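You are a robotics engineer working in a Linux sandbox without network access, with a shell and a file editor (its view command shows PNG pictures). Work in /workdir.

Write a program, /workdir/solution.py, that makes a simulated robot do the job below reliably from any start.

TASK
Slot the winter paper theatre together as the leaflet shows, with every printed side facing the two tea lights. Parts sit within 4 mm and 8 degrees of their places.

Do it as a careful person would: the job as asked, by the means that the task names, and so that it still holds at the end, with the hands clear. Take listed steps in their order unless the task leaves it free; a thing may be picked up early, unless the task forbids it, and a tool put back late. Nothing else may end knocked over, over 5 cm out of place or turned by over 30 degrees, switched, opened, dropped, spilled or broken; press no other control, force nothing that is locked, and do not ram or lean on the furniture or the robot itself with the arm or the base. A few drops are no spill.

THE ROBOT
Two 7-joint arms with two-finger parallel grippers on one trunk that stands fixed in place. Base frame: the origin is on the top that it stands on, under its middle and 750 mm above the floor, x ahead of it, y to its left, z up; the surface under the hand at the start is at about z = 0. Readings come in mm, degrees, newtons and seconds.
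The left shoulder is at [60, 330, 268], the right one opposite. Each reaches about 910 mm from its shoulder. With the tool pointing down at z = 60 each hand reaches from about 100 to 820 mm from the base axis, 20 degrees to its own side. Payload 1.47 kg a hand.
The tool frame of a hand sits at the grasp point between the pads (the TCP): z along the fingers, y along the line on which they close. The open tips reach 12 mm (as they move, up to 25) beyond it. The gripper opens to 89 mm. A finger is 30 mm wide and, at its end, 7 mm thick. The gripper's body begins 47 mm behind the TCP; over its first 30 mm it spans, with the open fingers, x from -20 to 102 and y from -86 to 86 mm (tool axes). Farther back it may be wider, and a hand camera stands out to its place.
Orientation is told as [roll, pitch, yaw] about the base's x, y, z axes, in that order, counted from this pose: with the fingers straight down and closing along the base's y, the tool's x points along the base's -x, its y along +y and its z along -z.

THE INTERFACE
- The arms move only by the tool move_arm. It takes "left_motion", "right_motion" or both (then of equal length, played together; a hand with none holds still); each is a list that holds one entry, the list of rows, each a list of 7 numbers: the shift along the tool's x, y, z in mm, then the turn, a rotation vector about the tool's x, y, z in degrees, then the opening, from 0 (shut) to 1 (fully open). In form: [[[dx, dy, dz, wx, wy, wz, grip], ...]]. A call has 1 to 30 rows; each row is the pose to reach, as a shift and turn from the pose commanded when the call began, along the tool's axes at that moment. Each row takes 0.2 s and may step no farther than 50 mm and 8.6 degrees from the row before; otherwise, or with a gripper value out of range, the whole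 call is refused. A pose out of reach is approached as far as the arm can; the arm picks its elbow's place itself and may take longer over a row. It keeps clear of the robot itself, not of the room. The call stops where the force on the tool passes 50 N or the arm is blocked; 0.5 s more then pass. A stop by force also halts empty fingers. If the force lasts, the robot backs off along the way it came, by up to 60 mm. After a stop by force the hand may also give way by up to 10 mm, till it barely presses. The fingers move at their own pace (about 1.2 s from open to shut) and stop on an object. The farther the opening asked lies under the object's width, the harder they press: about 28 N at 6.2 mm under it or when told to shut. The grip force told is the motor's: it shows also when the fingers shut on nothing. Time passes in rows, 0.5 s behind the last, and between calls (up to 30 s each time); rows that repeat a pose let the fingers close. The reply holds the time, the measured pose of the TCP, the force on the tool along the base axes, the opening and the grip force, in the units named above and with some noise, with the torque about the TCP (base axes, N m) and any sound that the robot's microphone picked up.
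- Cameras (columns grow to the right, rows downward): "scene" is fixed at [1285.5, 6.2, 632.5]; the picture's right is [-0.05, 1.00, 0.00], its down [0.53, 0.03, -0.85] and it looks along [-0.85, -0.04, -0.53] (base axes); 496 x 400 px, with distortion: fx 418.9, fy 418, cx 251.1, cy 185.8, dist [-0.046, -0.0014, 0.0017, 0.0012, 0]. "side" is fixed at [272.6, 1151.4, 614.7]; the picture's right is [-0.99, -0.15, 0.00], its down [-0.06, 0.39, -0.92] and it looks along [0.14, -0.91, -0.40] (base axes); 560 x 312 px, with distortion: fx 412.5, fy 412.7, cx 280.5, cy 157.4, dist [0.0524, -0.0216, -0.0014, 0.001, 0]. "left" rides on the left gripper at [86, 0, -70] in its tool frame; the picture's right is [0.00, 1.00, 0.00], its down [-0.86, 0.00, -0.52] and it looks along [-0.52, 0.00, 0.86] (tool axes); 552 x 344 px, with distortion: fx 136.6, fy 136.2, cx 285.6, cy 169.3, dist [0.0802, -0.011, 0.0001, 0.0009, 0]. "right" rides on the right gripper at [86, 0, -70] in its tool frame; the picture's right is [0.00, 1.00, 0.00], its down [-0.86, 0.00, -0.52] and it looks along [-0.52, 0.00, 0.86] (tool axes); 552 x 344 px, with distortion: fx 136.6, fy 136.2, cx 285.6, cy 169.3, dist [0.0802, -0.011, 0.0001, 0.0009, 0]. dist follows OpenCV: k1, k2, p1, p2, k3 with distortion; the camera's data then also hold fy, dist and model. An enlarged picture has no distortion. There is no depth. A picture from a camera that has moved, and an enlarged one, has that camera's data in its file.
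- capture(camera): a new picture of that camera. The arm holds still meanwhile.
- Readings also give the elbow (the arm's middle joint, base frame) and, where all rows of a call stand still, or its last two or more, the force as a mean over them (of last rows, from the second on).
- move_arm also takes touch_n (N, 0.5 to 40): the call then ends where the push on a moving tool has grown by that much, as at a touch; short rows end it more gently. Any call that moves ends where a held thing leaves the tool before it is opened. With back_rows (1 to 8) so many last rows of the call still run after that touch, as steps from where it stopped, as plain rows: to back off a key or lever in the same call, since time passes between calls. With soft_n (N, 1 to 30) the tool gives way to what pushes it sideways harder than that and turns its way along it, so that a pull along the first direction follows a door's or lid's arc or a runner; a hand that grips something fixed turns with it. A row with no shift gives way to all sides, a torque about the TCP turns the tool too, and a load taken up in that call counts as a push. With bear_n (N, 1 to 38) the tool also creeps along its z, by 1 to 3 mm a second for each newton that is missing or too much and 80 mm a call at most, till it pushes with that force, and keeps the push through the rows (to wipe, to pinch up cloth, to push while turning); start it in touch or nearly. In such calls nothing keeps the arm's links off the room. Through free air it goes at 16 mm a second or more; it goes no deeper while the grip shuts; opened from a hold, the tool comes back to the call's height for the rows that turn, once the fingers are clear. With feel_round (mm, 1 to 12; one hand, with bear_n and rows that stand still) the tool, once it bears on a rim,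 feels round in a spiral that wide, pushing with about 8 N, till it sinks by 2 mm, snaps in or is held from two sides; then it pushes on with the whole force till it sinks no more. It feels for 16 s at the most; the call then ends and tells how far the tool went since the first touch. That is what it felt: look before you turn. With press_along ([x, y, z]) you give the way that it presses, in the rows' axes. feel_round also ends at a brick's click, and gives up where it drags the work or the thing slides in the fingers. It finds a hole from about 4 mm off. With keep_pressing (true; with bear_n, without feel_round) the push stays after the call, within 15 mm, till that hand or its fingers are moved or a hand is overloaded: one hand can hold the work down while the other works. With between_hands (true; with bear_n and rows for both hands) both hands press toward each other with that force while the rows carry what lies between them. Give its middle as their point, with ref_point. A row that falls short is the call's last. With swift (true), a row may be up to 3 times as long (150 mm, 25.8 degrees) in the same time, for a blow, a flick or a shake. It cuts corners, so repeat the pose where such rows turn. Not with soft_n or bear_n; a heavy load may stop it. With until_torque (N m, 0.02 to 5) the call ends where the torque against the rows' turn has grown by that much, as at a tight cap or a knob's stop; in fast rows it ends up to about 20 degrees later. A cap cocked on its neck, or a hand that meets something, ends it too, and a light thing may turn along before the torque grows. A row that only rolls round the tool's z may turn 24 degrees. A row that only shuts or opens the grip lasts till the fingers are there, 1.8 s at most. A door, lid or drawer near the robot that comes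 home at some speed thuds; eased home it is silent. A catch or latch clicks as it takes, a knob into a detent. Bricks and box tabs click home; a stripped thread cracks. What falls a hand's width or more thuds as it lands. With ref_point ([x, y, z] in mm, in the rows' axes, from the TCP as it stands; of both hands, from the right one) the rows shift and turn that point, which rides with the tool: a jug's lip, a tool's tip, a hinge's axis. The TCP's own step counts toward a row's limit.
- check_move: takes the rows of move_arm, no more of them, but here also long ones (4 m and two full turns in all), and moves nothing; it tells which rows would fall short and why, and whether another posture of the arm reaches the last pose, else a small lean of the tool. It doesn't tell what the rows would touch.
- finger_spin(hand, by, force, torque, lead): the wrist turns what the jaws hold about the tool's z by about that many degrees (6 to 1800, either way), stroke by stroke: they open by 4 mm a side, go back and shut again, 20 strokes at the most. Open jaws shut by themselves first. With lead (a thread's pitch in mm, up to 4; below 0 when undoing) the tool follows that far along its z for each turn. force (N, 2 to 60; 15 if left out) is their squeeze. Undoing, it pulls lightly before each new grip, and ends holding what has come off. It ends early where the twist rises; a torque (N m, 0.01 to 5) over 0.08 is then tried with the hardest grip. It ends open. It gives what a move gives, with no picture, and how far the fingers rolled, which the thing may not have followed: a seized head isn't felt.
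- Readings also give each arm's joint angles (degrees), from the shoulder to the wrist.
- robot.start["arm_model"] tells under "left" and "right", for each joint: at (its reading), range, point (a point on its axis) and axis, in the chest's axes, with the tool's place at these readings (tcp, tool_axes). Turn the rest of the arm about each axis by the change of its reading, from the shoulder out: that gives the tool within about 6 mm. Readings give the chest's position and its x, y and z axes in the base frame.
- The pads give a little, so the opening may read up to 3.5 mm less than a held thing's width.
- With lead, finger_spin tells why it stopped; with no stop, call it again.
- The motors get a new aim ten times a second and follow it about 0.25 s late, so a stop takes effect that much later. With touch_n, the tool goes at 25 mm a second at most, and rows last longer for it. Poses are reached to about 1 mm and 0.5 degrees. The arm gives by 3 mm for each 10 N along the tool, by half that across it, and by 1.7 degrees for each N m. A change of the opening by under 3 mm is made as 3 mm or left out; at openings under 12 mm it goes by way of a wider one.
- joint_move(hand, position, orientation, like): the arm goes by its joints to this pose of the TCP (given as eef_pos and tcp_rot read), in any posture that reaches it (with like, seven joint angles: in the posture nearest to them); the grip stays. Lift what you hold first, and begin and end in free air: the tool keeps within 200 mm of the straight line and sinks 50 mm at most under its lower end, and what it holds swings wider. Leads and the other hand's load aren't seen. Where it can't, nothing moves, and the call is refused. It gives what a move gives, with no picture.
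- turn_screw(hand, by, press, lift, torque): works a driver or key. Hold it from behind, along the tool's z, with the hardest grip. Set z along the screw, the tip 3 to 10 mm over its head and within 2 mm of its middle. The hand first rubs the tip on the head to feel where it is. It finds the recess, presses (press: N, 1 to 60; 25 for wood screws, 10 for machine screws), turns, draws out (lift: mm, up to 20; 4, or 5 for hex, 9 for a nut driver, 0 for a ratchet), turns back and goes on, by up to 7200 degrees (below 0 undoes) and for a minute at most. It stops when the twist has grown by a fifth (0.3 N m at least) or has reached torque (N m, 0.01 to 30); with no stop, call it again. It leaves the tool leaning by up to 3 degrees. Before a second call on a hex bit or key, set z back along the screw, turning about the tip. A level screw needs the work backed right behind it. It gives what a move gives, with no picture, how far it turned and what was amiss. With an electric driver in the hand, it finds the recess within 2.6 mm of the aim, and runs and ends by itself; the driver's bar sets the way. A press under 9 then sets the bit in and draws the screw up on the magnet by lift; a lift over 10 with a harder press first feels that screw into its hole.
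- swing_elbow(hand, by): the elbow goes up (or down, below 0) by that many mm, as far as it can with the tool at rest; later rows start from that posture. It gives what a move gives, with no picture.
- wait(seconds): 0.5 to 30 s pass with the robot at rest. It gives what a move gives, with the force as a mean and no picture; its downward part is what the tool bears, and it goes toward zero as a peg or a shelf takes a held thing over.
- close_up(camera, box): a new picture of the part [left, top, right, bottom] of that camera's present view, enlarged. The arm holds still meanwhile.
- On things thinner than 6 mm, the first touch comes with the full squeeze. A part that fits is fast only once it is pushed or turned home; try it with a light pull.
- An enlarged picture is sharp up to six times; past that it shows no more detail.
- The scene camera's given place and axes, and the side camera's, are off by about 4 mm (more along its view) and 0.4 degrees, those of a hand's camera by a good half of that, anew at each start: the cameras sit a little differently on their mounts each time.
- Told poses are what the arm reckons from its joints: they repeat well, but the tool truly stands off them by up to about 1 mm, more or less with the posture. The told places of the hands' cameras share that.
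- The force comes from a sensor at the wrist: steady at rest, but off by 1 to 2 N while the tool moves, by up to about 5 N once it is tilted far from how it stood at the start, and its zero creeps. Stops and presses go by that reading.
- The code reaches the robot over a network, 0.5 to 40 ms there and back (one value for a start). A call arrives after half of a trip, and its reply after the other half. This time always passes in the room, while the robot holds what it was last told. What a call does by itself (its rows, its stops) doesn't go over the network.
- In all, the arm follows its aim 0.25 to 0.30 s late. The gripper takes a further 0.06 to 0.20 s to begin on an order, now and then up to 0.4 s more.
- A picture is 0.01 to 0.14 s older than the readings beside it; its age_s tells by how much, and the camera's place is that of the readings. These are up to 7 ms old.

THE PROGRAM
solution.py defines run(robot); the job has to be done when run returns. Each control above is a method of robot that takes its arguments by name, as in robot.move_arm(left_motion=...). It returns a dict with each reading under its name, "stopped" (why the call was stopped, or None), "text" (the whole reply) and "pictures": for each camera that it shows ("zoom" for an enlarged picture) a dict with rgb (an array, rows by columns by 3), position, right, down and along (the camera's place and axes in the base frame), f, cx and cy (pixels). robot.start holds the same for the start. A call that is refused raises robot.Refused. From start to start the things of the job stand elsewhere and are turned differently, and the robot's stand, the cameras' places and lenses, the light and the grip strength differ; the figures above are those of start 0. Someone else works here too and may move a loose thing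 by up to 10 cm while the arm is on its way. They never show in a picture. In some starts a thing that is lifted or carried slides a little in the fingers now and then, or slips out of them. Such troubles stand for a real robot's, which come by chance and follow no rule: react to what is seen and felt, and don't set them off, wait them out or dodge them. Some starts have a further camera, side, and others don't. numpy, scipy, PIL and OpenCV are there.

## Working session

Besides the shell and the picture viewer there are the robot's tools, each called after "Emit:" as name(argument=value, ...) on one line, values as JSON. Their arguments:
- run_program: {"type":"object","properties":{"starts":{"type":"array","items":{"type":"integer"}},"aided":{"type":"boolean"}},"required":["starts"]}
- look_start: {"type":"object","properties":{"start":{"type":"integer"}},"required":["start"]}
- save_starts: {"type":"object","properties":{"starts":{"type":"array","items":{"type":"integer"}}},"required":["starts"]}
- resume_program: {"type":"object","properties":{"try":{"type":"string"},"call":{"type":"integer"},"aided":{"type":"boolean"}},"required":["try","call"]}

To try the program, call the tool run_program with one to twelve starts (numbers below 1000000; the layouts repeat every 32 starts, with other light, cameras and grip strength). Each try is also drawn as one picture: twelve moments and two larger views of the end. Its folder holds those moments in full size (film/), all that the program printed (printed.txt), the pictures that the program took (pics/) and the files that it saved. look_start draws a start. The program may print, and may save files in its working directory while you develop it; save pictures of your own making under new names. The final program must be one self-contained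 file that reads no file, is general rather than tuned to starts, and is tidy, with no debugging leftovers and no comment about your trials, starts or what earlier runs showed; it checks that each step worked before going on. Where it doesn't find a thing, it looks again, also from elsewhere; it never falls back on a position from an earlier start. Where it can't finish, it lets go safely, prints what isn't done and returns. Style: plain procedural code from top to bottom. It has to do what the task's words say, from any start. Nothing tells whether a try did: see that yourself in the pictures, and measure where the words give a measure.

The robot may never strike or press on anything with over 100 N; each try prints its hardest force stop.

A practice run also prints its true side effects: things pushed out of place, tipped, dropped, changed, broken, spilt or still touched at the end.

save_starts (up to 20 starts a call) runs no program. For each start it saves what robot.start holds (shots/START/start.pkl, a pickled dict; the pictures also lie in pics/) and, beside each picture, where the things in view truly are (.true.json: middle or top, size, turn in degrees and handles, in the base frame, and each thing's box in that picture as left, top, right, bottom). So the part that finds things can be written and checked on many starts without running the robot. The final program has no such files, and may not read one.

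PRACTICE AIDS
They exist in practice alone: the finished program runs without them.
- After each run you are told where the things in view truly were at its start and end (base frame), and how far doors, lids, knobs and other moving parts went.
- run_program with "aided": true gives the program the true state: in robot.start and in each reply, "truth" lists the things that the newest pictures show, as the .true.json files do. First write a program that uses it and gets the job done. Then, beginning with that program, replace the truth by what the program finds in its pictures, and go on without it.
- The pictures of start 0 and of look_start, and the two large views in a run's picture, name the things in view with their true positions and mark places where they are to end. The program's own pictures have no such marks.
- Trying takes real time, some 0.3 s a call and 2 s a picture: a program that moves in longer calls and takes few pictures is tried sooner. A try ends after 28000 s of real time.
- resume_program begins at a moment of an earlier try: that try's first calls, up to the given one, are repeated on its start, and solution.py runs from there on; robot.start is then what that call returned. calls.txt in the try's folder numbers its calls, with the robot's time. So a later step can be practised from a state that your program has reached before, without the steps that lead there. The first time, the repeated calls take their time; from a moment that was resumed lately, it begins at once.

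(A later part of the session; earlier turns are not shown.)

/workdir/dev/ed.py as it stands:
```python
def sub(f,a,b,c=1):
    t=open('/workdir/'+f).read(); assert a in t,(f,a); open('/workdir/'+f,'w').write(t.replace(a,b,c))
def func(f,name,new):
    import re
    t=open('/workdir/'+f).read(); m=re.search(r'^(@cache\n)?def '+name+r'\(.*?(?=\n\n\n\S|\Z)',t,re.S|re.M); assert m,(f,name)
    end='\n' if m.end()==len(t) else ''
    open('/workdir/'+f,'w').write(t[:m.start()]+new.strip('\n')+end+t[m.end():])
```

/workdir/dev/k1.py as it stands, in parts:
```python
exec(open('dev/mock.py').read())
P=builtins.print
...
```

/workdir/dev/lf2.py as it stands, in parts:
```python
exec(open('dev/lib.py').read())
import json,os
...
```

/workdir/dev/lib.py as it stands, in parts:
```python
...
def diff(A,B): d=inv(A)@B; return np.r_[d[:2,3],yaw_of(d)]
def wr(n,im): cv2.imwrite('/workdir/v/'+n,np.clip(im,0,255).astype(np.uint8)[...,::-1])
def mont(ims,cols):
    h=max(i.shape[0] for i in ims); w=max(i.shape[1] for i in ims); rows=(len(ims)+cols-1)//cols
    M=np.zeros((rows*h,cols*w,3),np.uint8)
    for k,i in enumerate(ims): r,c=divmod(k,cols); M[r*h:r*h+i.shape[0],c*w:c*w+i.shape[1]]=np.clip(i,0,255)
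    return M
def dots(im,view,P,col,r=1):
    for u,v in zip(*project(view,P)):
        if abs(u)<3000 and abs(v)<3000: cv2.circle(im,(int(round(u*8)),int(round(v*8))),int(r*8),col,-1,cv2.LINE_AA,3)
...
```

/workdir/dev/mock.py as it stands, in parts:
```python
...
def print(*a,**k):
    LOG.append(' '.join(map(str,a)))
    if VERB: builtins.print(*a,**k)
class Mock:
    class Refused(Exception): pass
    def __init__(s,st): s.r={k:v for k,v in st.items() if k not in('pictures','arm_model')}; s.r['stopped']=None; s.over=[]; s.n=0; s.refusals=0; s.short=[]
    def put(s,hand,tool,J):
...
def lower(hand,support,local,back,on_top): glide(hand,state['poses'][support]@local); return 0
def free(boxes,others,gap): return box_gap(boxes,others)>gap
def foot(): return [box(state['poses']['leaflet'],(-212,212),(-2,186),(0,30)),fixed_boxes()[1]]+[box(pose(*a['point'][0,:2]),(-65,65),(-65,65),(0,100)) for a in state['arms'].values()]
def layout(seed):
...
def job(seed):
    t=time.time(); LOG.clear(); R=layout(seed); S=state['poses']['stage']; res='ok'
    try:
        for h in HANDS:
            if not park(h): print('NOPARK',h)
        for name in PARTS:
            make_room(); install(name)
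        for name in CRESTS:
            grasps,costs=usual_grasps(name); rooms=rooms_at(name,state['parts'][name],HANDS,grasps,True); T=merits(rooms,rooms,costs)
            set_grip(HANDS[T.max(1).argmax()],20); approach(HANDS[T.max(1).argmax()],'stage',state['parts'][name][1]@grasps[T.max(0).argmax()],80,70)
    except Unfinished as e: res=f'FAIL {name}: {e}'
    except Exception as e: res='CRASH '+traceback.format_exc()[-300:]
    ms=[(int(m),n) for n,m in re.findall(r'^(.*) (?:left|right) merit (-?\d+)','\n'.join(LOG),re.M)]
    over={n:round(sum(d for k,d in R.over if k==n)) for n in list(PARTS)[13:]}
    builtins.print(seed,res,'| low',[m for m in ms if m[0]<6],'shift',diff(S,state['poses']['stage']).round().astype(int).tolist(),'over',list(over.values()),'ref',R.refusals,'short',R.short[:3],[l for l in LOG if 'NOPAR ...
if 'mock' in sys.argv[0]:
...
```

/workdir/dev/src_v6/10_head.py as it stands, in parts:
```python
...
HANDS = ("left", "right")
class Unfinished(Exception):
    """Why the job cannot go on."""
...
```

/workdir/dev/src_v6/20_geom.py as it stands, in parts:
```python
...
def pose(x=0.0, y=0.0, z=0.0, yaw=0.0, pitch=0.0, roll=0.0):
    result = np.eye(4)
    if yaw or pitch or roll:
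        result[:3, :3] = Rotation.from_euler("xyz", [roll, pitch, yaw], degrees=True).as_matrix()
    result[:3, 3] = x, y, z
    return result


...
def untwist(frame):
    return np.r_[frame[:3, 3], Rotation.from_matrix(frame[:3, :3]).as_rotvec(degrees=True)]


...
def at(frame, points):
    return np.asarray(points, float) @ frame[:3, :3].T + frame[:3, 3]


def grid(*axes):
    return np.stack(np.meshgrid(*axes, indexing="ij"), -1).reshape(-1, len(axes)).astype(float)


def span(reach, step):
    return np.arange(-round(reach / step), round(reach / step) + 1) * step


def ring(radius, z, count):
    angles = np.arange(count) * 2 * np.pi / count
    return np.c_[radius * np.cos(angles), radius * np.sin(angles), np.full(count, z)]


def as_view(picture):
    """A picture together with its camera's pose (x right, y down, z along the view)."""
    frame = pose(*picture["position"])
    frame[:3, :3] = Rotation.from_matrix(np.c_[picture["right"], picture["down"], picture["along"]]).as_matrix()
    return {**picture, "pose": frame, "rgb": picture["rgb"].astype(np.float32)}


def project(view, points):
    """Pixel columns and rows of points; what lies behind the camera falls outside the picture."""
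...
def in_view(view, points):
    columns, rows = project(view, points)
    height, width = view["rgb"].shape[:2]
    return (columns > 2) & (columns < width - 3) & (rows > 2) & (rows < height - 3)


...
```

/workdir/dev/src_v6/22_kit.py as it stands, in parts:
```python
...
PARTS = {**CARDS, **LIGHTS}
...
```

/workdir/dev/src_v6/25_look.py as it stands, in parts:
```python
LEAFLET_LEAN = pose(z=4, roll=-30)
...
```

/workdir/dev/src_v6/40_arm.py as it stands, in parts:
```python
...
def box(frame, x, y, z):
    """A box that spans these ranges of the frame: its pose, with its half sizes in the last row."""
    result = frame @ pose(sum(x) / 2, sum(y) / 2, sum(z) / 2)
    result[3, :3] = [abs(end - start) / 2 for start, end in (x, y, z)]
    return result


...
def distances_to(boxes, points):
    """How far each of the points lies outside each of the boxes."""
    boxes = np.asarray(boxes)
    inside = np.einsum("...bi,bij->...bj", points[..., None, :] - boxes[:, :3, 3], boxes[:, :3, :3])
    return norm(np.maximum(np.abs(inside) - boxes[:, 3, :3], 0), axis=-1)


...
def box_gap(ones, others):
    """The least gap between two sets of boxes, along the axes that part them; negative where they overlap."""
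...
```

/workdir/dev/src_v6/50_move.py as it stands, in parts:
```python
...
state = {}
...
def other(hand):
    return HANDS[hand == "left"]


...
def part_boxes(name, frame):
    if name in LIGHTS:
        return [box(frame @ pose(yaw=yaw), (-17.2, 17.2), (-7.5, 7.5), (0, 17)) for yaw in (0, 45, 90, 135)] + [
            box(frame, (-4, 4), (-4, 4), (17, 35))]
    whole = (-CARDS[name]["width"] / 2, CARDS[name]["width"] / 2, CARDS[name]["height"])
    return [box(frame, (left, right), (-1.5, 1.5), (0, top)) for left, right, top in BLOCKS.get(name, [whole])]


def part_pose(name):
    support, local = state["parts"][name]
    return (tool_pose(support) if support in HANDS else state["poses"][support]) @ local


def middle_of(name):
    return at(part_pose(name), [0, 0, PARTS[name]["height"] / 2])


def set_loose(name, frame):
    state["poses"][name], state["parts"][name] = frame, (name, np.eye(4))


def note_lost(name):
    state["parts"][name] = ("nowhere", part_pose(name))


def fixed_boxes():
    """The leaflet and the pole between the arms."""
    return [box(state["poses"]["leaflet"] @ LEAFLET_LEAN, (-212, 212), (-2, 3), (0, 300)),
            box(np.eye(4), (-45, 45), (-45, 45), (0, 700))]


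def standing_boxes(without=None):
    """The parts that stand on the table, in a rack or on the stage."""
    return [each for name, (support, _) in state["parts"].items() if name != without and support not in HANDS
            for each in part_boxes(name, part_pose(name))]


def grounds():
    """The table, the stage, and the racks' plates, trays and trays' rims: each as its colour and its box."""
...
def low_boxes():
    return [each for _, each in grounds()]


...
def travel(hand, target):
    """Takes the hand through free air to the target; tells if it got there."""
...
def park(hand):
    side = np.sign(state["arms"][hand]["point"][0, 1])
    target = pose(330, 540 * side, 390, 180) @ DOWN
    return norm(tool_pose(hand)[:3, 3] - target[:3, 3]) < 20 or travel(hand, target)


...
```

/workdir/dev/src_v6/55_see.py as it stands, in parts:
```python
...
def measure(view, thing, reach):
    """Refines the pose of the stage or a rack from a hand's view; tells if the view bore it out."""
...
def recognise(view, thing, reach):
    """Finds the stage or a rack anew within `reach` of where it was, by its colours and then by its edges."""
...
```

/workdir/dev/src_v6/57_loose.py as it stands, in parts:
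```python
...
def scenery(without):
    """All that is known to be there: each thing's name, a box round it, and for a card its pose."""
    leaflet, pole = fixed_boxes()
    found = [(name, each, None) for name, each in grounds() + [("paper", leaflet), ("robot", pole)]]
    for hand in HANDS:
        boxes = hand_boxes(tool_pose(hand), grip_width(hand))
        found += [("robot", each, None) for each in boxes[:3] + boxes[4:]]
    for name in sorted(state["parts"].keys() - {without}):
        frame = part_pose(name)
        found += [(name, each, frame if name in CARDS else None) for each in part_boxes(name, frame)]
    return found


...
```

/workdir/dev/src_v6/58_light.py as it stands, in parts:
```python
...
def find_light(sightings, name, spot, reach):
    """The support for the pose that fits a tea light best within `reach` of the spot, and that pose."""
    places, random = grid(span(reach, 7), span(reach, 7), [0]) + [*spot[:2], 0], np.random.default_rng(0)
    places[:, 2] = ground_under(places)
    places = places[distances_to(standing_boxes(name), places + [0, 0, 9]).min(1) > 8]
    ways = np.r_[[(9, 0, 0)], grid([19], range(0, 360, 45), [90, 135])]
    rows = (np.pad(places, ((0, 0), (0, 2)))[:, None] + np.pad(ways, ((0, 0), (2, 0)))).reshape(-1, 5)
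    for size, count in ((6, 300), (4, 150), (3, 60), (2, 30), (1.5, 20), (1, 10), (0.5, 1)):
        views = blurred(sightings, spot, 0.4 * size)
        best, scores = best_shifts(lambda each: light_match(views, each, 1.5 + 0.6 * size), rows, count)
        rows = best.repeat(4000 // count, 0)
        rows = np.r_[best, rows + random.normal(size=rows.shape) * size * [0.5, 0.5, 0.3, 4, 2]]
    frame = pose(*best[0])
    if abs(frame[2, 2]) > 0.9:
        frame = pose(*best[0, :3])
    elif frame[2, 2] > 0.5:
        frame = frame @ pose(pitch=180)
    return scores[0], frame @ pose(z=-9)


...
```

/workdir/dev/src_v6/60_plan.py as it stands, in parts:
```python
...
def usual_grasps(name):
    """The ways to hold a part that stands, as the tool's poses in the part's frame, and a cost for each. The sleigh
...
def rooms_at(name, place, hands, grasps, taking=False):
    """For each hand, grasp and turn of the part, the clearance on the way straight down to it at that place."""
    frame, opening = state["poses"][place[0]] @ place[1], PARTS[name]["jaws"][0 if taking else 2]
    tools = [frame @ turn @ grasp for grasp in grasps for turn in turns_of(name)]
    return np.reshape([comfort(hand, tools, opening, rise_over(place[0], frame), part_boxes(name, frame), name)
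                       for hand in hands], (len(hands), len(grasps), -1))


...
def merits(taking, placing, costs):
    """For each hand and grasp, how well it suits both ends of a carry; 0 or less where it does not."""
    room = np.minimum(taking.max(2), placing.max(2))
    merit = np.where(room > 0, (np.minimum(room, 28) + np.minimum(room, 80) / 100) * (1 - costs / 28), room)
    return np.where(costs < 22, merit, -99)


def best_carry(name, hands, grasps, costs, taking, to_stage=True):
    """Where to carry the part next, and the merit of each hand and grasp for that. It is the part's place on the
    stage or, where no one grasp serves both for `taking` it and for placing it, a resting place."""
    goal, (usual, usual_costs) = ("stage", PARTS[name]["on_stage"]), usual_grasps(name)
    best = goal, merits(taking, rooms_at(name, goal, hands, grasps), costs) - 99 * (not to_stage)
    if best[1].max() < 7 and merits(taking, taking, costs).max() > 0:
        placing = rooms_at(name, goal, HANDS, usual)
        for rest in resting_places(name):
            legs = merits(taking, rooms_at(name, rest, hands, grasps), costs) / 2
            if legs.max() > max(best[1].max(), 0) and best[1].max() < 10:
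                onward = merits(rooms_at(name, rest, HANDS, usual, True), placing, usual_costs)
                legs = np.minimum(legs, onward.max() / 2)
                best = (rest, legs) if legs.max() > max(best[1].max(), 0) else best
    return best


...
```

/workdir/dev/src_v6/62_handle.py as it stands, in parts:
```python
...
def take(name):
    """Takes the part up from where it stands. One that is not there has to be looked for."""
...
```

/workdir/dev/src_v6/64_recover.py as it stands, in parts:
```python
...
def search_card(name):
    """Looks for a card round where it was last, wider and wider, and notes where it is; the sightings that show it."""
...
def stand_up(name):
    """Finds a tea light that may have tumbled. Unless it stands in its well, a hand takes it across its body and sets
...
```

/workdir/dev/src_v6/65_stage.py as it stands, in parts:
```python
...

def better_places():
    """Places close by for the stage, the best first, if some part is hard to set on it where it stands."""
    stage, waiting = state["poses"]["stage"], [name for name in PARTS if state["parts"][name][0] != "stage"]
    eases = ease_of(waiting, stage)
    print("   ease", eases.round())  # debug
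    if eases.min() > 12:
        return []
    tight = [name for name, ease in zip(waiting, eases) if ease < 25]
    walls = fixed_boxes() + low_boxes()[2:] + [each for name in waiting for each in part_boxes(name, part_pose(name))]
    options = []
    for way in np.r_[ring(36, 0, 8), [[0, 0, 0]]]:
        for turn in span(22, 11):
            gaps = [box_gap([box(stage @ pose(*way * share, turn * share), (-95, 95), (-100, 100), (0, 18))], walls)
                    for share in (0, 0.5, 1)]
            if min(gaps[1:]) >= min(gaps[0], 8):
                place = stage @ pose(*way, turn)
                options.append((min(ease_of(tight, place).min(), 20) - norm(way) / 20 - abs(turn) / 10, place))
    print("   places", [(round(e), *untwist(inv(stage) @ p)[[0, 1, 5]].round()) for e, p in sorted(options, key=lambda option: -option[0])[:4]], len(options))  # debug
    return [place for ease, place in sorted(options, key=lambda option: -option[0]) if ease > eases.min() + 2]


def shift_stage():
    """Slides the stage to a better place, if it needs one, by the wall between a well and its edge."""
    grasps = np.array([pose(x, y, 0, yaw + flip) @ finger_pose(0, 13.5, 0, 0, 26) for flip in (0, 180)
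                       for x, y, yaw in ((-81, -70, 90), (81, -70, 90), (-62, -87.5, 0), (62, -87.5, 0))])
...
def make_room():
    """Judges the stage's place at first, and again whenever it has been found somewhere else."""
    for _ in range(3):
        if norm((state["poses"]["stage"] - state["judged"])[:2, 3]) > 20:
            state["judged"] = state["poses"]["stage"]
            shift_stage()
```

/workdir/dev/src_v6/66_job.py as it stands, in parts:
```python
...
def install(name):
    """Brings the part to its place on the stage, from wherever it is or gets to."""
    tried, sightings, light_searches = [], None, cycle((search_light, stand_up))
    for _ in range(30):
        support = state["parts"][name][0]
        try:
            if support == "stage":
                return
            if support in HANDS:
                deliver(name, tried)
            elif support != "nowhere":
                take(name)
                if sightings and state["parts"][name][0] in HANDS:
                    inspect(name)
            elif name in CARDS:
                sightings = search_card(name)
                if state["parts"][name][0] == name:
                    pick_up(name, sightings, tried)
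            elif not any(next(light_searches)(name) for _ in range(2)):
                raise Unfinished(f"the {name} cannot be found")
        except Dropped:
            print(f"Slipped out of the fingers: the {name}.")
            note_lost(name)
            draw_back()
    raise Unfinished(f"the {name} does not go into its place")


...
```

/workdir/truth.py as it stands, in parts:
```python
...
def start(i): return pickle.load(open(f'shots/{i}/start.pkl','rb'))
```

```bash
cd /workdir && pkill -f dev/mock.py; cat /tmp/mk/*.txt | grep -c . ; cat /tmp/mk/*.txt | grep FAIL | cut -c1-120; python - <<'E'
import sys; sys.path.insert(0,'dev')
from ed import *
func('src/50_move.py','fixed_boxes','''
def fixed_boxes():
    """The leaflet, then the pole that leans back between the arms, its bracket and its round foot."""
    return [box(state["poses"]["leaflet"] @ LEAFLET_LEAN, (-212, 212), (-2, 3), (0, 300)),
            box(pose(-10, 0, 110, pitch=-15), (-22, 22), (-22, 22), (0, 640)),
            box(np.eye(4), (-140, 38), (-34, 34), (75, 130)),
            *(box(pose(yaw=yaw), (-46, 46), (-19, 19), (0, 75)) for yaw in (0, 45, 90, 135))]
''')
sub('src/57_loose.py','''    leaflet, pole = fixed_boxes()
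    found = [(name, each, None) for name, each in grounds() + [("paper", leaflet), ("robot", pole)]]
''','''    leaflet, *pole = fixed_boxes()
    found = [(name, each, None) for name, each in grounds() + [("paper", leaflet)] + [("robot", each) for each in pole]]
''')
sub('dev/mock.py','fixed_boxes()[1]]','*fixed_boxes()[1:]]')
E
cat > dev/k2.py <<'E'
exec(open('dev/lib.py').read())
ims=[]; state['poses']={'leaflet':np.eye(4)}
def edges(b):
    h=b[3,:3]; F=b.copy(); F[3]=[0,0,0,1]; C=at(F,grid([-1,1],[-1,1],[-1,1])*h)
    return [(C[i],C[j]) for i in range(8) for j in range(i) if bin(i^j).count('1')==1]
for i,cam in ((29,'scene'),(15,'side'),(20,'side'),(28,'side'),(3,'side'),(16,'side'),(21,'side'),(12,'side'),(1,'side'),(7,'side'),(22,'side'),(5,'side')):
        v=as_view(start(i)['pictures'][cam])
        u,w=[float(a[0]) for a in project(v,np.array([[-30,0,190.]]))]; s=3.4*norm(v['pose'][:3,3])/1400*420/v['f']
        M=np.array([[s,0,130-u*s],[0,s,240-w*s]]); im=cv2.warpAffine(np.clip(v['rgb'],0,255).astype(np.uint8),M,(260,480),flags=cv2.INTER_CUBIC)
        for b,col in zip(fixed_boxes()[1:4],((255,255,0),(0,255,0),(255,0,0))):
          for e in edges(b):
            P=np.c_[project(v,np.array(e))]; cv2.polylines(im,[np.int32((P@M[:,:2].T+M[:,2])*8)],False,col,1,cv2.LINE_AA,3)
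        ims.append(im)
wr('pole.png',mont(ims[:12],6))
E
python dev/k2.py; (python dev/mock.py 47 61 15 > /tmp/a.txt & python dev/mock.py 111 29 93 > /tmp/b.txt; wait); cat /tmp/a.txt /tmp/b.txt | cut -c1-200
```

```text
69
47 FAIL second tea light: the way to the stage is not clear | low [(5, 'icicles')] shift [0, 0, 0] over [192, 143, 0] re
61 FAIL second tea light: the way to the stage is not clear | low [(3, 'icicles'), (0, 'second tea light')] shift [0, 0,
111 FAIL second tea light: the way to the second tea light is not clear | low [(5, 'icicles'), (1, 'second tea light')] 
47 ok | low [(5, 'icicles')] shift [0, 0, 0] over [192, 143, 198] ref 0 short [] [] 24 s
61 ok | low [(3, 'icicles')] shift [0, 0, 0] over [151, 146, 168] ref 0 short [] [] 22 s
15 ok | low [(5, 'icicles')] shift [0, 0, 0] over [152, 44, 101] ref 0 short [] [] 22 s
111 ok | low [(5, 'icicles')] shift [0, 0, 0] over [104, 13, 0] ref 0 short [] [] 24 s
29 ok | low [] shift [0, 0, 0] over [0, 0, 0] ref 0 short [] [] 19 s
93 ok | low [] shift [0, 0, 0] over [0, 0, 0] ref 0 short [] [] 23 s
```

View /workdir/v/pole.png

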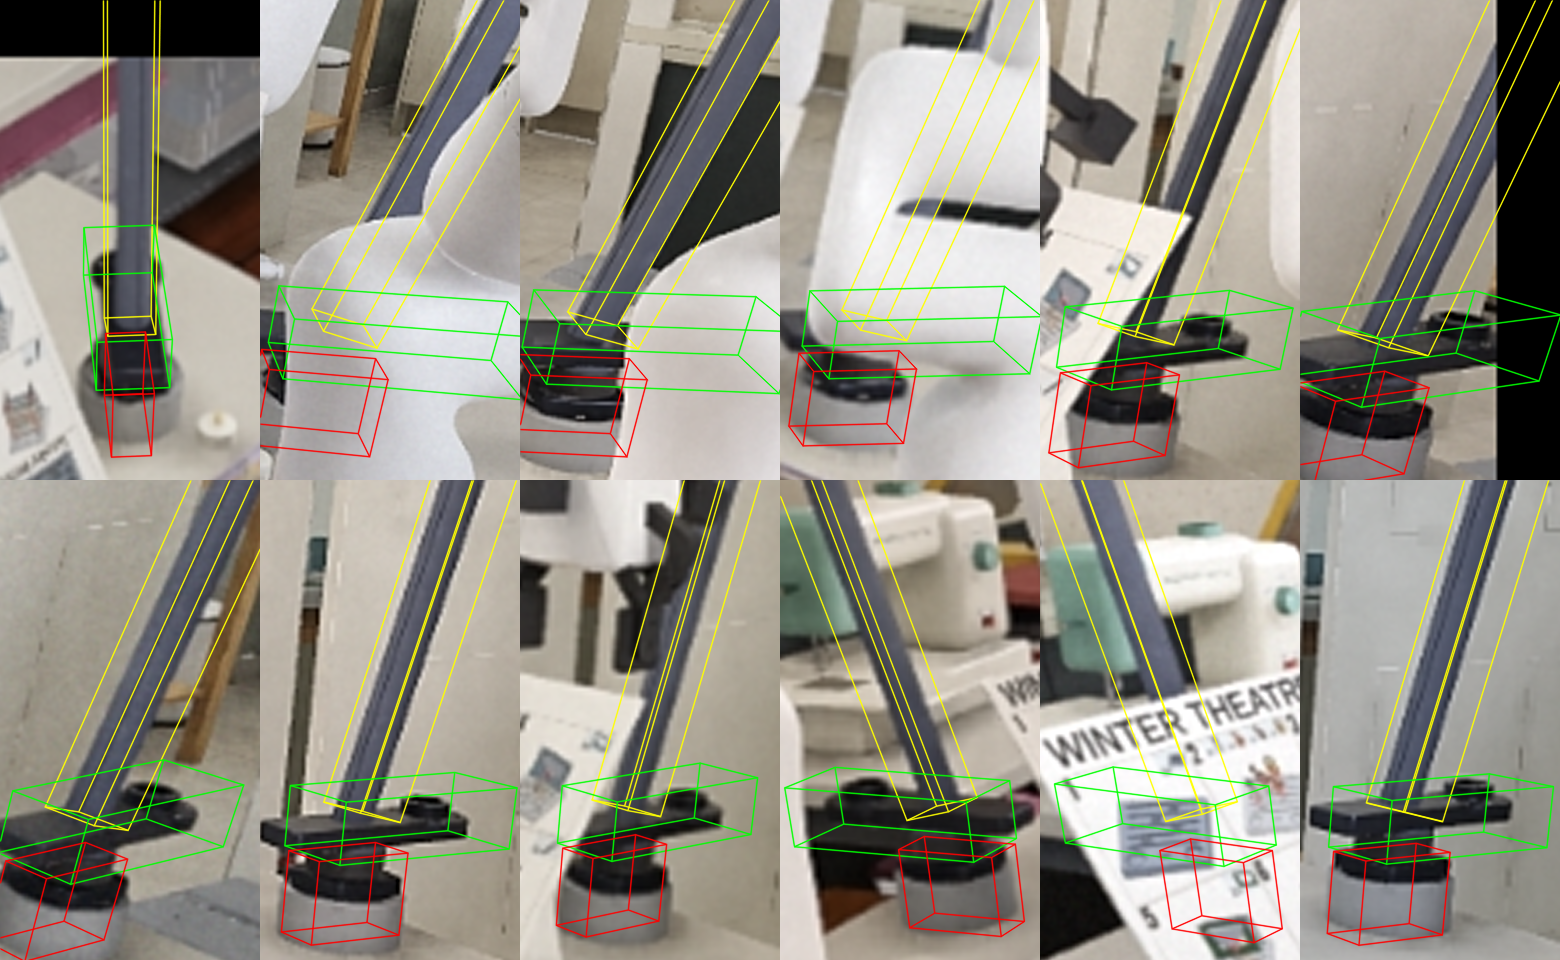

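```bash
cd /workdir && python - <<'E'
import sys; sys.path.insert(0,'dev')
from ed import *
sub('src/50_move.py','(-140, 38), (-34, 34), (75, 130)','(-125, 80), (-30, 30), (75, 112)')
sub('dev/k2.py',"[[-30,0,190.]]","[[-10,0,80.]]"); sub('dev/k2.py',"s=3.4*","s=5.5*"); sub('dev/k2.py',"130-u*s","200-u*s"); sub('dev/k2.py',"240-w*s","150-w*s"); sub('dev/k2.py',"(260,480)","(400,300)"); sub('dev/k2.py',"12],6)","12],4)")
E
python dev/k2.py
```

```text
(no output)
```

View /workdir/v/pole.png

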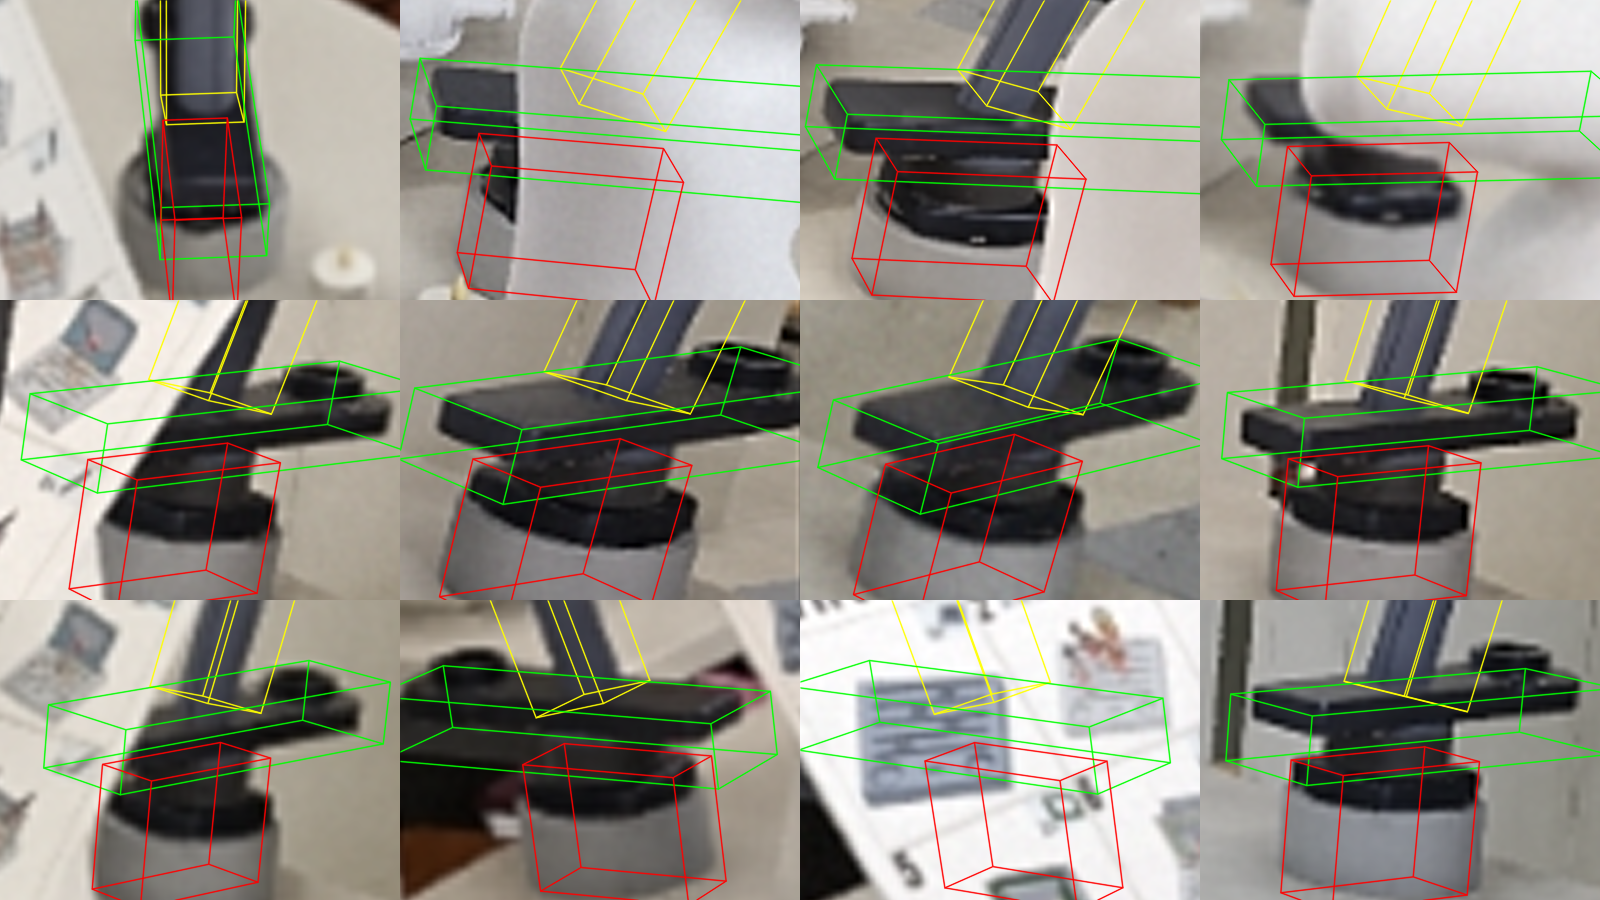

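```bash
cd /workdir && sed -n '/^def take(/,/^def rub/p' src/62_handle.py && sed -n '/^def travel/,/^def grip_of/p;/^def park/,$p' src/50_move.py && sed -n '/^def plan/,$p' src/60_plan.py
```

```text
def take(name):
    """Takes the part up from where it stands. One that is not there has to be looked for."""
    merit, hand, grasp, turn = plan(name)
    print(name, hand, "merit", round(merit), "grasp", untwist(grasp @ DOWN).round())  # debug
    if merit <= -3:
        raise Unfinished(f"no hand reaches both the {name} and its place")
    part, (support, local) = PARTS[name], state["parts"][name]
    state["parts"][name] = support, local @ turn
    rise = rise_over(support, part_pose(name))
    set_grip(hand, part["jaws"][0])
    if approach(hand, support, local @ turn @ grasp, rise, part["height"] - part["grip"] + 4):
        if not glide(hand, part_pose(name) @ grasp, 4, touch_n=6):
            set_grip(hand, part["jaws"][1])
            print("   gripped", untwist(inv(part_pose(name) @ grasp) @ tool_pose(hand)).round(1), grip_width(hand), state["reading"][hand + "_finger_force"])  # debug
            if holds(hand):
                note_held(name, hand, grasp)
            else:
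                set_grip(hand, part["jaws"][0])
        if state["parts"][name][0] != hand:
            note_lost(name)
        lift(hand, rise)
        tell(hand, name, "lifted")  # debug
    else:
        note_lost(name)


def rub(hand, seat, support, shifts):
def travel(hand, target):
    """Takes the hand through free air to the target; tells if it got there."""
    for _ in range(3):
        for route in routes_to(hand, target):
            try:
                for joints in route[1:-1]:
                    joint_move(hand, joints, forward(state["arms"][hand], joints[None])[0][0])
                joint_move(hand, route[-1], target)
            except state["robot"].Refused:
                print("   refused")  # debug
                if np.abs(state["reading"][hand + "_joint angles"] - route[0]).max() < 2:
                    continue
            break
        call("wait", seconds=0.8)
        if norm(untwist(inv(tool_pose(hand)) @ target)) < 6:
            return True
    return False


def grip_of(hand):
def park(hand):
    side = np.sign(state["arms"][hand]["point"][0, 1])
    target = pose(330, 540 * side, 390, 180) @ DOWN
    return norm(tool_pose(hand)[:3, 3] - target[:3, 3]) < 20 or travel(hand, target)


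def bring(hand, target):
    """Gets the other hand out of the way, then this one to the target."""
    return park(other(hand)) and travel(hand, target)
def plan(name):
    """How to take up a part that stands: the merit, the hand, and the grasp with the part turned to suit it."""
    grasps, costs = usual_grasps(name)
    taking = rooms_at(name, state["parts"][name], HANDS, grasps, True)
    _, table = best_carry(name, HANDS, grasps, costs, taking)
    hand, grasp = np.unravel_index(table.argmax(), table.shape)
    return table.max(), HANDS[hand], grasps[grasp], turns_of(name)[taking[hand, grasp].argmax()]
```

```bash
cd /workdir && python - <<'E'
import sys; sys.path.insert(0,'dev')
from ed import *
sub('src/50_move.py','(-125, 80), (-30, 30), (75, 112)','(-118, 76), (-27, 27), (75, 108)')
sub('src/50_move.py','(-46, 46), (-19, 19), (0, 75)','(-47, 47), (-20, 20), (0, 75)')
E
cat > dev/k3.py <<'E'
exec(open('dev/mock.py').read())
import json
def pic(f):
    d=json.load(open(f[:-4]+'.json')); d['rgb']=cv2.imread(f)[...,::-1]; return as_view(d)
def pics(run,kind='zoom'): return sorted(glob.glob(f'runs/{run}/pics/*_{kind}.png'),key=lambda f:int(os.path.basename(f).split('_')[0]))
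if 'k3' in sys.argv[0]:
  layout(21); [park(h) for h in HANDS]; S=state['poses']['stage']; out=[]
  for f in pics('044_start21'):
    v=pic(f)
    if v['pose'][0,3]>1000 or not in_view(v,at(state['poses']['stage'],ring(80,18,8))).all(): continue
    if measure(v,'stage',8) or recognise(v,'stage',48): out.append(f"{os.path.basename(f)[:3]}:{diff(S,state['poses']['stage']).round().astype(int).tolist()}")
  builtins.print(' '.join(out))
E
python dev/k3.py
```

```text
038:[5, 2, 0] 046:[0, 1, 0] 050:[2, 0, 0] 053:[0, -1, 0] 057:[-2, -1, 0] 061:[-1, 1, 0] 064:[-1, 1, 0] 072:[5, 2, 0] 076:[4, -3, 0] 079:[-1, -3, 0] 083:[-3, 2, 0] 086:[1, 4, 0] 090:[1, 4, 0] 130:[4, 38, -1] 189:[6, 39, -1] 191:[6, 39, -1] 198:[6, 39, -1] 214:[7, 39, -1] 217:[7, 39, -1] 224:[7, 40, -1] 241:[9, 33, -1] 243:[9, 33, -1] 250:[10, 33, -1] 267:[10, 33, -1] 269:[10, 33, -1] 276:[12, 34, -1] 296:[10, 42, -1] 298:[10, 42, -1] 321:[10, 42, -2] 323:[10, 42, -2] 330:[10, 42, -2] 331:[11, 42, -2] 346:[12, 34, -2] 348:[12, 35, -2] 358:[12, 34, -2] 359:[12, 34, -2] 374:[11, 42, -2] 376:[11, 42, -2] 395:[12, 42, -2] 398:[12, 41, -2] 407:[12, 42, -2] 408:[12, 42, -2] 423:[14, 34, -2] 425:[14, 34, -2] 432:[14, 33, -2] 433:[14, 33, -2] 448:[13, 41, -2] 469:[13, 41, -2] 479:[13, 41, -3] 480:[13, 41, -3]
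```

```bash
cd /workdir && python - <<'E'
import sys; sys.path.insert(0,'dev')
from ed import *
func('src/65_stage.py','ease_of','''
def strains(steps, stage):
    """How hard each of these steps is, to take a part or to put it, with the stage at that pose and the earlier parts
    on it: next to 0 with room to spare, 1 with none."""
    known, eases = (state["poses"]["stage"], dict(state["parts"])), []
    state["poses"]["stage"] = stage
    for name, part in PARTS.items():
        if ("take", name) in steps:
            eases.append(rooms_at(name, state["parts"][name], HANDS, usual_grasps(name)[0], True).max() / 2.5)
        if ("put", name) in steps:
            eases.append(ease_of_putting(name))
        state["parts"][name] = ("stage", part["on_stage"])
    state["poses"]["stage"], state["parts"] = known
    return np.exp(-np.maximum(eases, -20) / 6)
''')
func('src/65_stage.py','better_places','''
def better_places():
    """Places close by for the stage, the best first, if some step is hard with the stage where it stands."""
    stage, waiting = state["poses"]["stage"], [name for name in PARTS if state["parts"][name][0] != "stage"]
    steps = [(action, name) for name in waiting for action in ("take", "put")]
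    now = strains(steps, stage)
    print("   ease", (-6 * np.log(now)).round().astype(int))  # debug
    if now.max() < 0.15:
        return []
    tight = [step for step, strain in zip(steps, now) if strain > 0.03]
    walls = fixed_boxes() + low_boxes()[2:] + [each for name in waiting for each in part_boxes(name, part_pose(name))]
    options = []
    for way in np.r_[ring(36, 0, 8), [[0, 0, 0]]]:
        for turn in span(22, 11):
            gaps = [box_gap([box(stage @ pose(*way * share, turn * share), (-95, 95), (-100, 100), (0, 18))], walls)
                    for share in (0, 0.5, 1)]
            if min(gaps[1:]) >= min(gaps[0], 8):
                place, cost = stage @ pose(*way, turn), 0.05 + norm(way) / 1200 + abs(turn) / 600
                options.append((now[now > 0.03].sum() - strains(tight, place).sum() - cost, cost, place))
    options = [(now.sum() - strains(steps, place).sum() - cost, place)
               for gain, cost, place in sorted(options, key=lambda option: -option[0])[:10] if gain > 0]
    print("   places", [(round(e, 2), *untwist(inv(stage) @ p)[[0, 1, 5]].round().tolist()) for e, p in sorted(options, key=lambda option: -option[0])[:4]], len(options))  # debug
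    return [place for gain, place in sorted(options, key=lambda option: -option[0]) if gain > 0]
''')
sub('src/60_plan.py','''def best_carry(''','''def ease_of_putting(name):
    """The merit of the best way to set the part in its place on the stage."""
    grasps, costs = usual_grasps(name)
    placing = rooms_at(name, ("stage", PARTS[name]["on_stage"]), HANDS, grasps)
    return merits(placing, placing, costs).max()


def best_carry(''')
sub('src/62_handle.py','''    """Takes the part up from where it stands. One that is not there has to be looked for."""''',
'''    """Takes the part up from where it stands; one that is not there has to be looked for. Tells if any of the usual
    grasps has room."""''')
sub('src/62_handle.py','''        raise Unfinished(f"no hand reaches both the {name} and its place")
''','''        if ease_of_putting(name) <= -3:
            raise Unfinished(f"no hand reaches the place of the {name}")
        return False
''')
sub('src/62_handle.py','''    else:
        note_lost(name)


def rub''','''    else:
        note_lost(name)
    return True


def rub''')
sub('src/66_job.py','''            elif support != "nowhere":
                take(name)
''','''            elif support != "nowhere" and take(name):
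''')
sub('src/66_job.py','''                if state["parts"][name][0] == name:
''','''                if state["parts"][name][0] in {name, support} - {"nowhere"}:
''')
sub('src/66_job.py','''in {name, support} - {"nowhere"}:''','''in (name, support):''')
func('src/50_move.py','bring','''
def bring(hand, target):
    """Gets the other hand out of the way, then this one to the target, if need be by way of its own rest."""
    return park(other(hand)) and (travel(hand, target) or park(hand) and travel(hand, target))
''')
sub('src/58_light.py','''    places = places[distances_to(standing_boxes(name), places + [0, 0, 9]).min(1) > 8]
''','''    places[distances_to([box(state["poses"]["stage"], (-75, 75), (-35, 85), (0, 20))], places)[:, 0] == 0, 2] = 114
    places = places[distances_to(standing_boxes(name), places + [0, 0, 9]).min(1) > 8]
''')
sub('src/58_light.py','''within `reach` of the spot, and that pose."""''','''within `reach` of the spot, on the ground or on top of the
    panels, and that pose."""''')
sub('dev/mock.py','''            make_room(); install(name)
''','''            make_room(); install(name)
            if name in list(PARTS)[:4]: state['poses']['stage']=state['poses']['stage']@pose(*drift)
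''')
sub('dev/mock.py',"res='ok'\n","res='ok'; drift=np.random.default_rng(seed).uniform(-1,1,2)*[3,1]\n")
sub('dev/mock.py',"def free(","""def search_card(name): print('SEARCH',name); return []
def sighting(*a): return None
def look(*a): return None
def refit(s,n,frames,*a): return frames[0]
def support_for(*a): return 1
def measure_held(n): pass
def search_light(n): print('SEARCH',n); return True
def search_fallen_light(n): return True
def free(""")
sub('dev/mock.py',"if 'NOPARK' in l","if 'NOPARK' in l or 'SEARCH' in l")
E
cat > dev/k4.py <<'E'
exec(open('dev/mock.py').read())
layout(21); state['poses']['stage']=state['judged']=pose(533,-253,0,-121)
for n in list(PARTS)[:9]: state['parts'][n]=('stage',PARTS[n]['on_stage'])
install('first comb')
E
(python dev/k4.py -v > /tmp/a.txt 2>&1 &  python dev/mock.py -v 21 | grep -v "gripped\|deliver" > /tmp/b.txt; wait); cat /tmp/a.txt | cut -c1-200; head -4 /tmp/b.txt | cut -c1-200;  tail -1 /tmp/b.txt
```

```text
first comb right merit -17 grasp [ 3.  0. 45.  0.  7.  0.]
SEARCH first comb
   pick up first comb right 26 of 80 [ 30.   0.  40.   0. 180.   0.] 3 16
   close [ 0.  0.  0.  0.  0. -0.] 1
   reached [ 0.  0.  0.  0.  0. -0.]
   shut 2.7
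   meet 0 [520. 125. 200. -30.   0. -20.] 55
   deliver first comb right panel rack [ 0. 80.] [[14.]]
first comb right merit 28 grasp [ 0.  0. 43.  0.  0.  0.]
   gripped [-0.  0.  0.  0.  0. -0.] 2.7 0.1
   deliver first comb right stage [-64.  25.] [[29.]]
   ease [40 29 40 29 40 29 38 29 22 29 19 29 22 29 17 29 21 29 19 29 18 29 25 29 38 29 21 25 40 28 23 11]
   places [(np.float64(0.08), -25.0, 25.0, 0.0), (np.float64(0.07), -0.0, 0.0, -22.0), (np.float64(0.06), -36.0, 0.0, -11.0), (np.float64(0.06), -25.0, 25.0, -11.0)] 10
   shift stage left [-81. -70.  38.  -0.  -0. -90.] 79.0 [-25.  25.   0.   0.   0.   0.]
cottage right merit 28 grasp [  0.   0.  57.   0.   0. 180.]
21 ok | low [] shift [-19, 26, 0] over [0, 0, 0] ref 0 short [] [] 137 s
```

```bash
cd /workdir && python - <<'E'
import sys; sys.path.insert(0,'dev')
from ed import *
sub('src/65_stage.py','''    steps = [(action, name) for name in waiting for action in ("take", "put")]
''','''    steps = [(action, name) for name in waiting for action in ("take", "put")
             if action == "put" or norm(middle_of(name) - stage[:3, 3]) < 280]
''')
E
(nohup python dev/mock.py 0:32 32:64 > /tmp/mk/a.txt 2>&1 &)
cat > dev/k5.py <<'E'
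exec(open('dev/k3.py').read())
layout(27); [park(h) for h in HANDS]; state['poses']['stage']=pose(522,-16,0,-93.4)
for n in list(PARTS)[:15]: state['parts'][n]=('stage',PARTS[n]['on_stage'])
n='second tea light'; state['parts'][n]=('nowhere',np.eye(4)); fs=pics('044_start27')[-12:]; ims=[]
for k,reach in enumerate((130,200,320)):
    S=[sighting(pic(f),n) for f in fs[4*k:4*k+4]]; t=time.time()
    sc,F=find_light(S,n,np.array([500,20,200.]),reach); builtins.print(round(sc,2),at(F,[0,0,9]).round(),F[:3,2].round(2),round(time.time()-t))
    for v in S:
        im=np.clip(v['rgb'],0,255).astype(np.uint8).copy(); dots(im,v,at(F,np.r_[ring(18.5,0,24),ring(18.5,18,24),[[0,0,35],[0,0,27]]]),(255,0,0),1)
        u,w=[int(a[0]) for a in project(v,at(F,[[0,0,9]]))]; ims.append(cv2.resize(cv2.getRectSubPix(im,(130,130),(u,w)),(260,260),interpolation=cv2.INTER_CUBIC))
    if k==0: F0=F
wr('l.png',mont(ims,4))
set_loose(n,F0); stand_up(n); builtins.print([l for l in LOG if 'stand' in l],state['parts'][n][0])
E
python dev/k5.py
```

```text
Traceback (most recent call last):
  File "/workdir/dev/k5.py", line 7, in <module>
    sc,F=find_light(S,n,np.array([500,20,200.]),reach); builtins.print(round(sc,2),at(F,[0,0,9]).round(),F[:3,2].round(2),round(time.time()-t))
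         ~~~~~~~~~~^^^^^^^^^^^^^^^^^^^^^^^^^^^^^^^^^^^
  File "<string>", line 1367, in find_light
  File "<string>", line 1202, in blurred
TypeError: 'NoneType' object is not subscriptable
```

View /workdir/v/l.png

```text
The path /workdir/v/l.png does not exist. Please provide a valid path.
```

```bash
cd /workdir && cat /tmp/mk/a.txt | cut -c1-200 | tail -80; pgrep -af mock.py; wc -l src/*.py
```

```text
0 ok | low [] shift [3, -2, 0] over [178, 144, 150] ref 0 short [] [] 20 s
    25 src/10_head.py
    90 src/20_geom.py
    40 src/22_kit.py
    71 src/23_shapes.py
    76 src/25_look.py
    42 src/30_find.py
   103 src/32_fit.py
   108 src/40_arm.py
   227 src/50_move.py
   310 src/55_see.py
   236 src/57_loose.py
    63 src/58_light.py
   114 src/60_plan.py
   141 src/62_handle.py
   344 src/64_recover.py
    78 src/65_stage.py
   129 src/66_job.py
  2197 total
```

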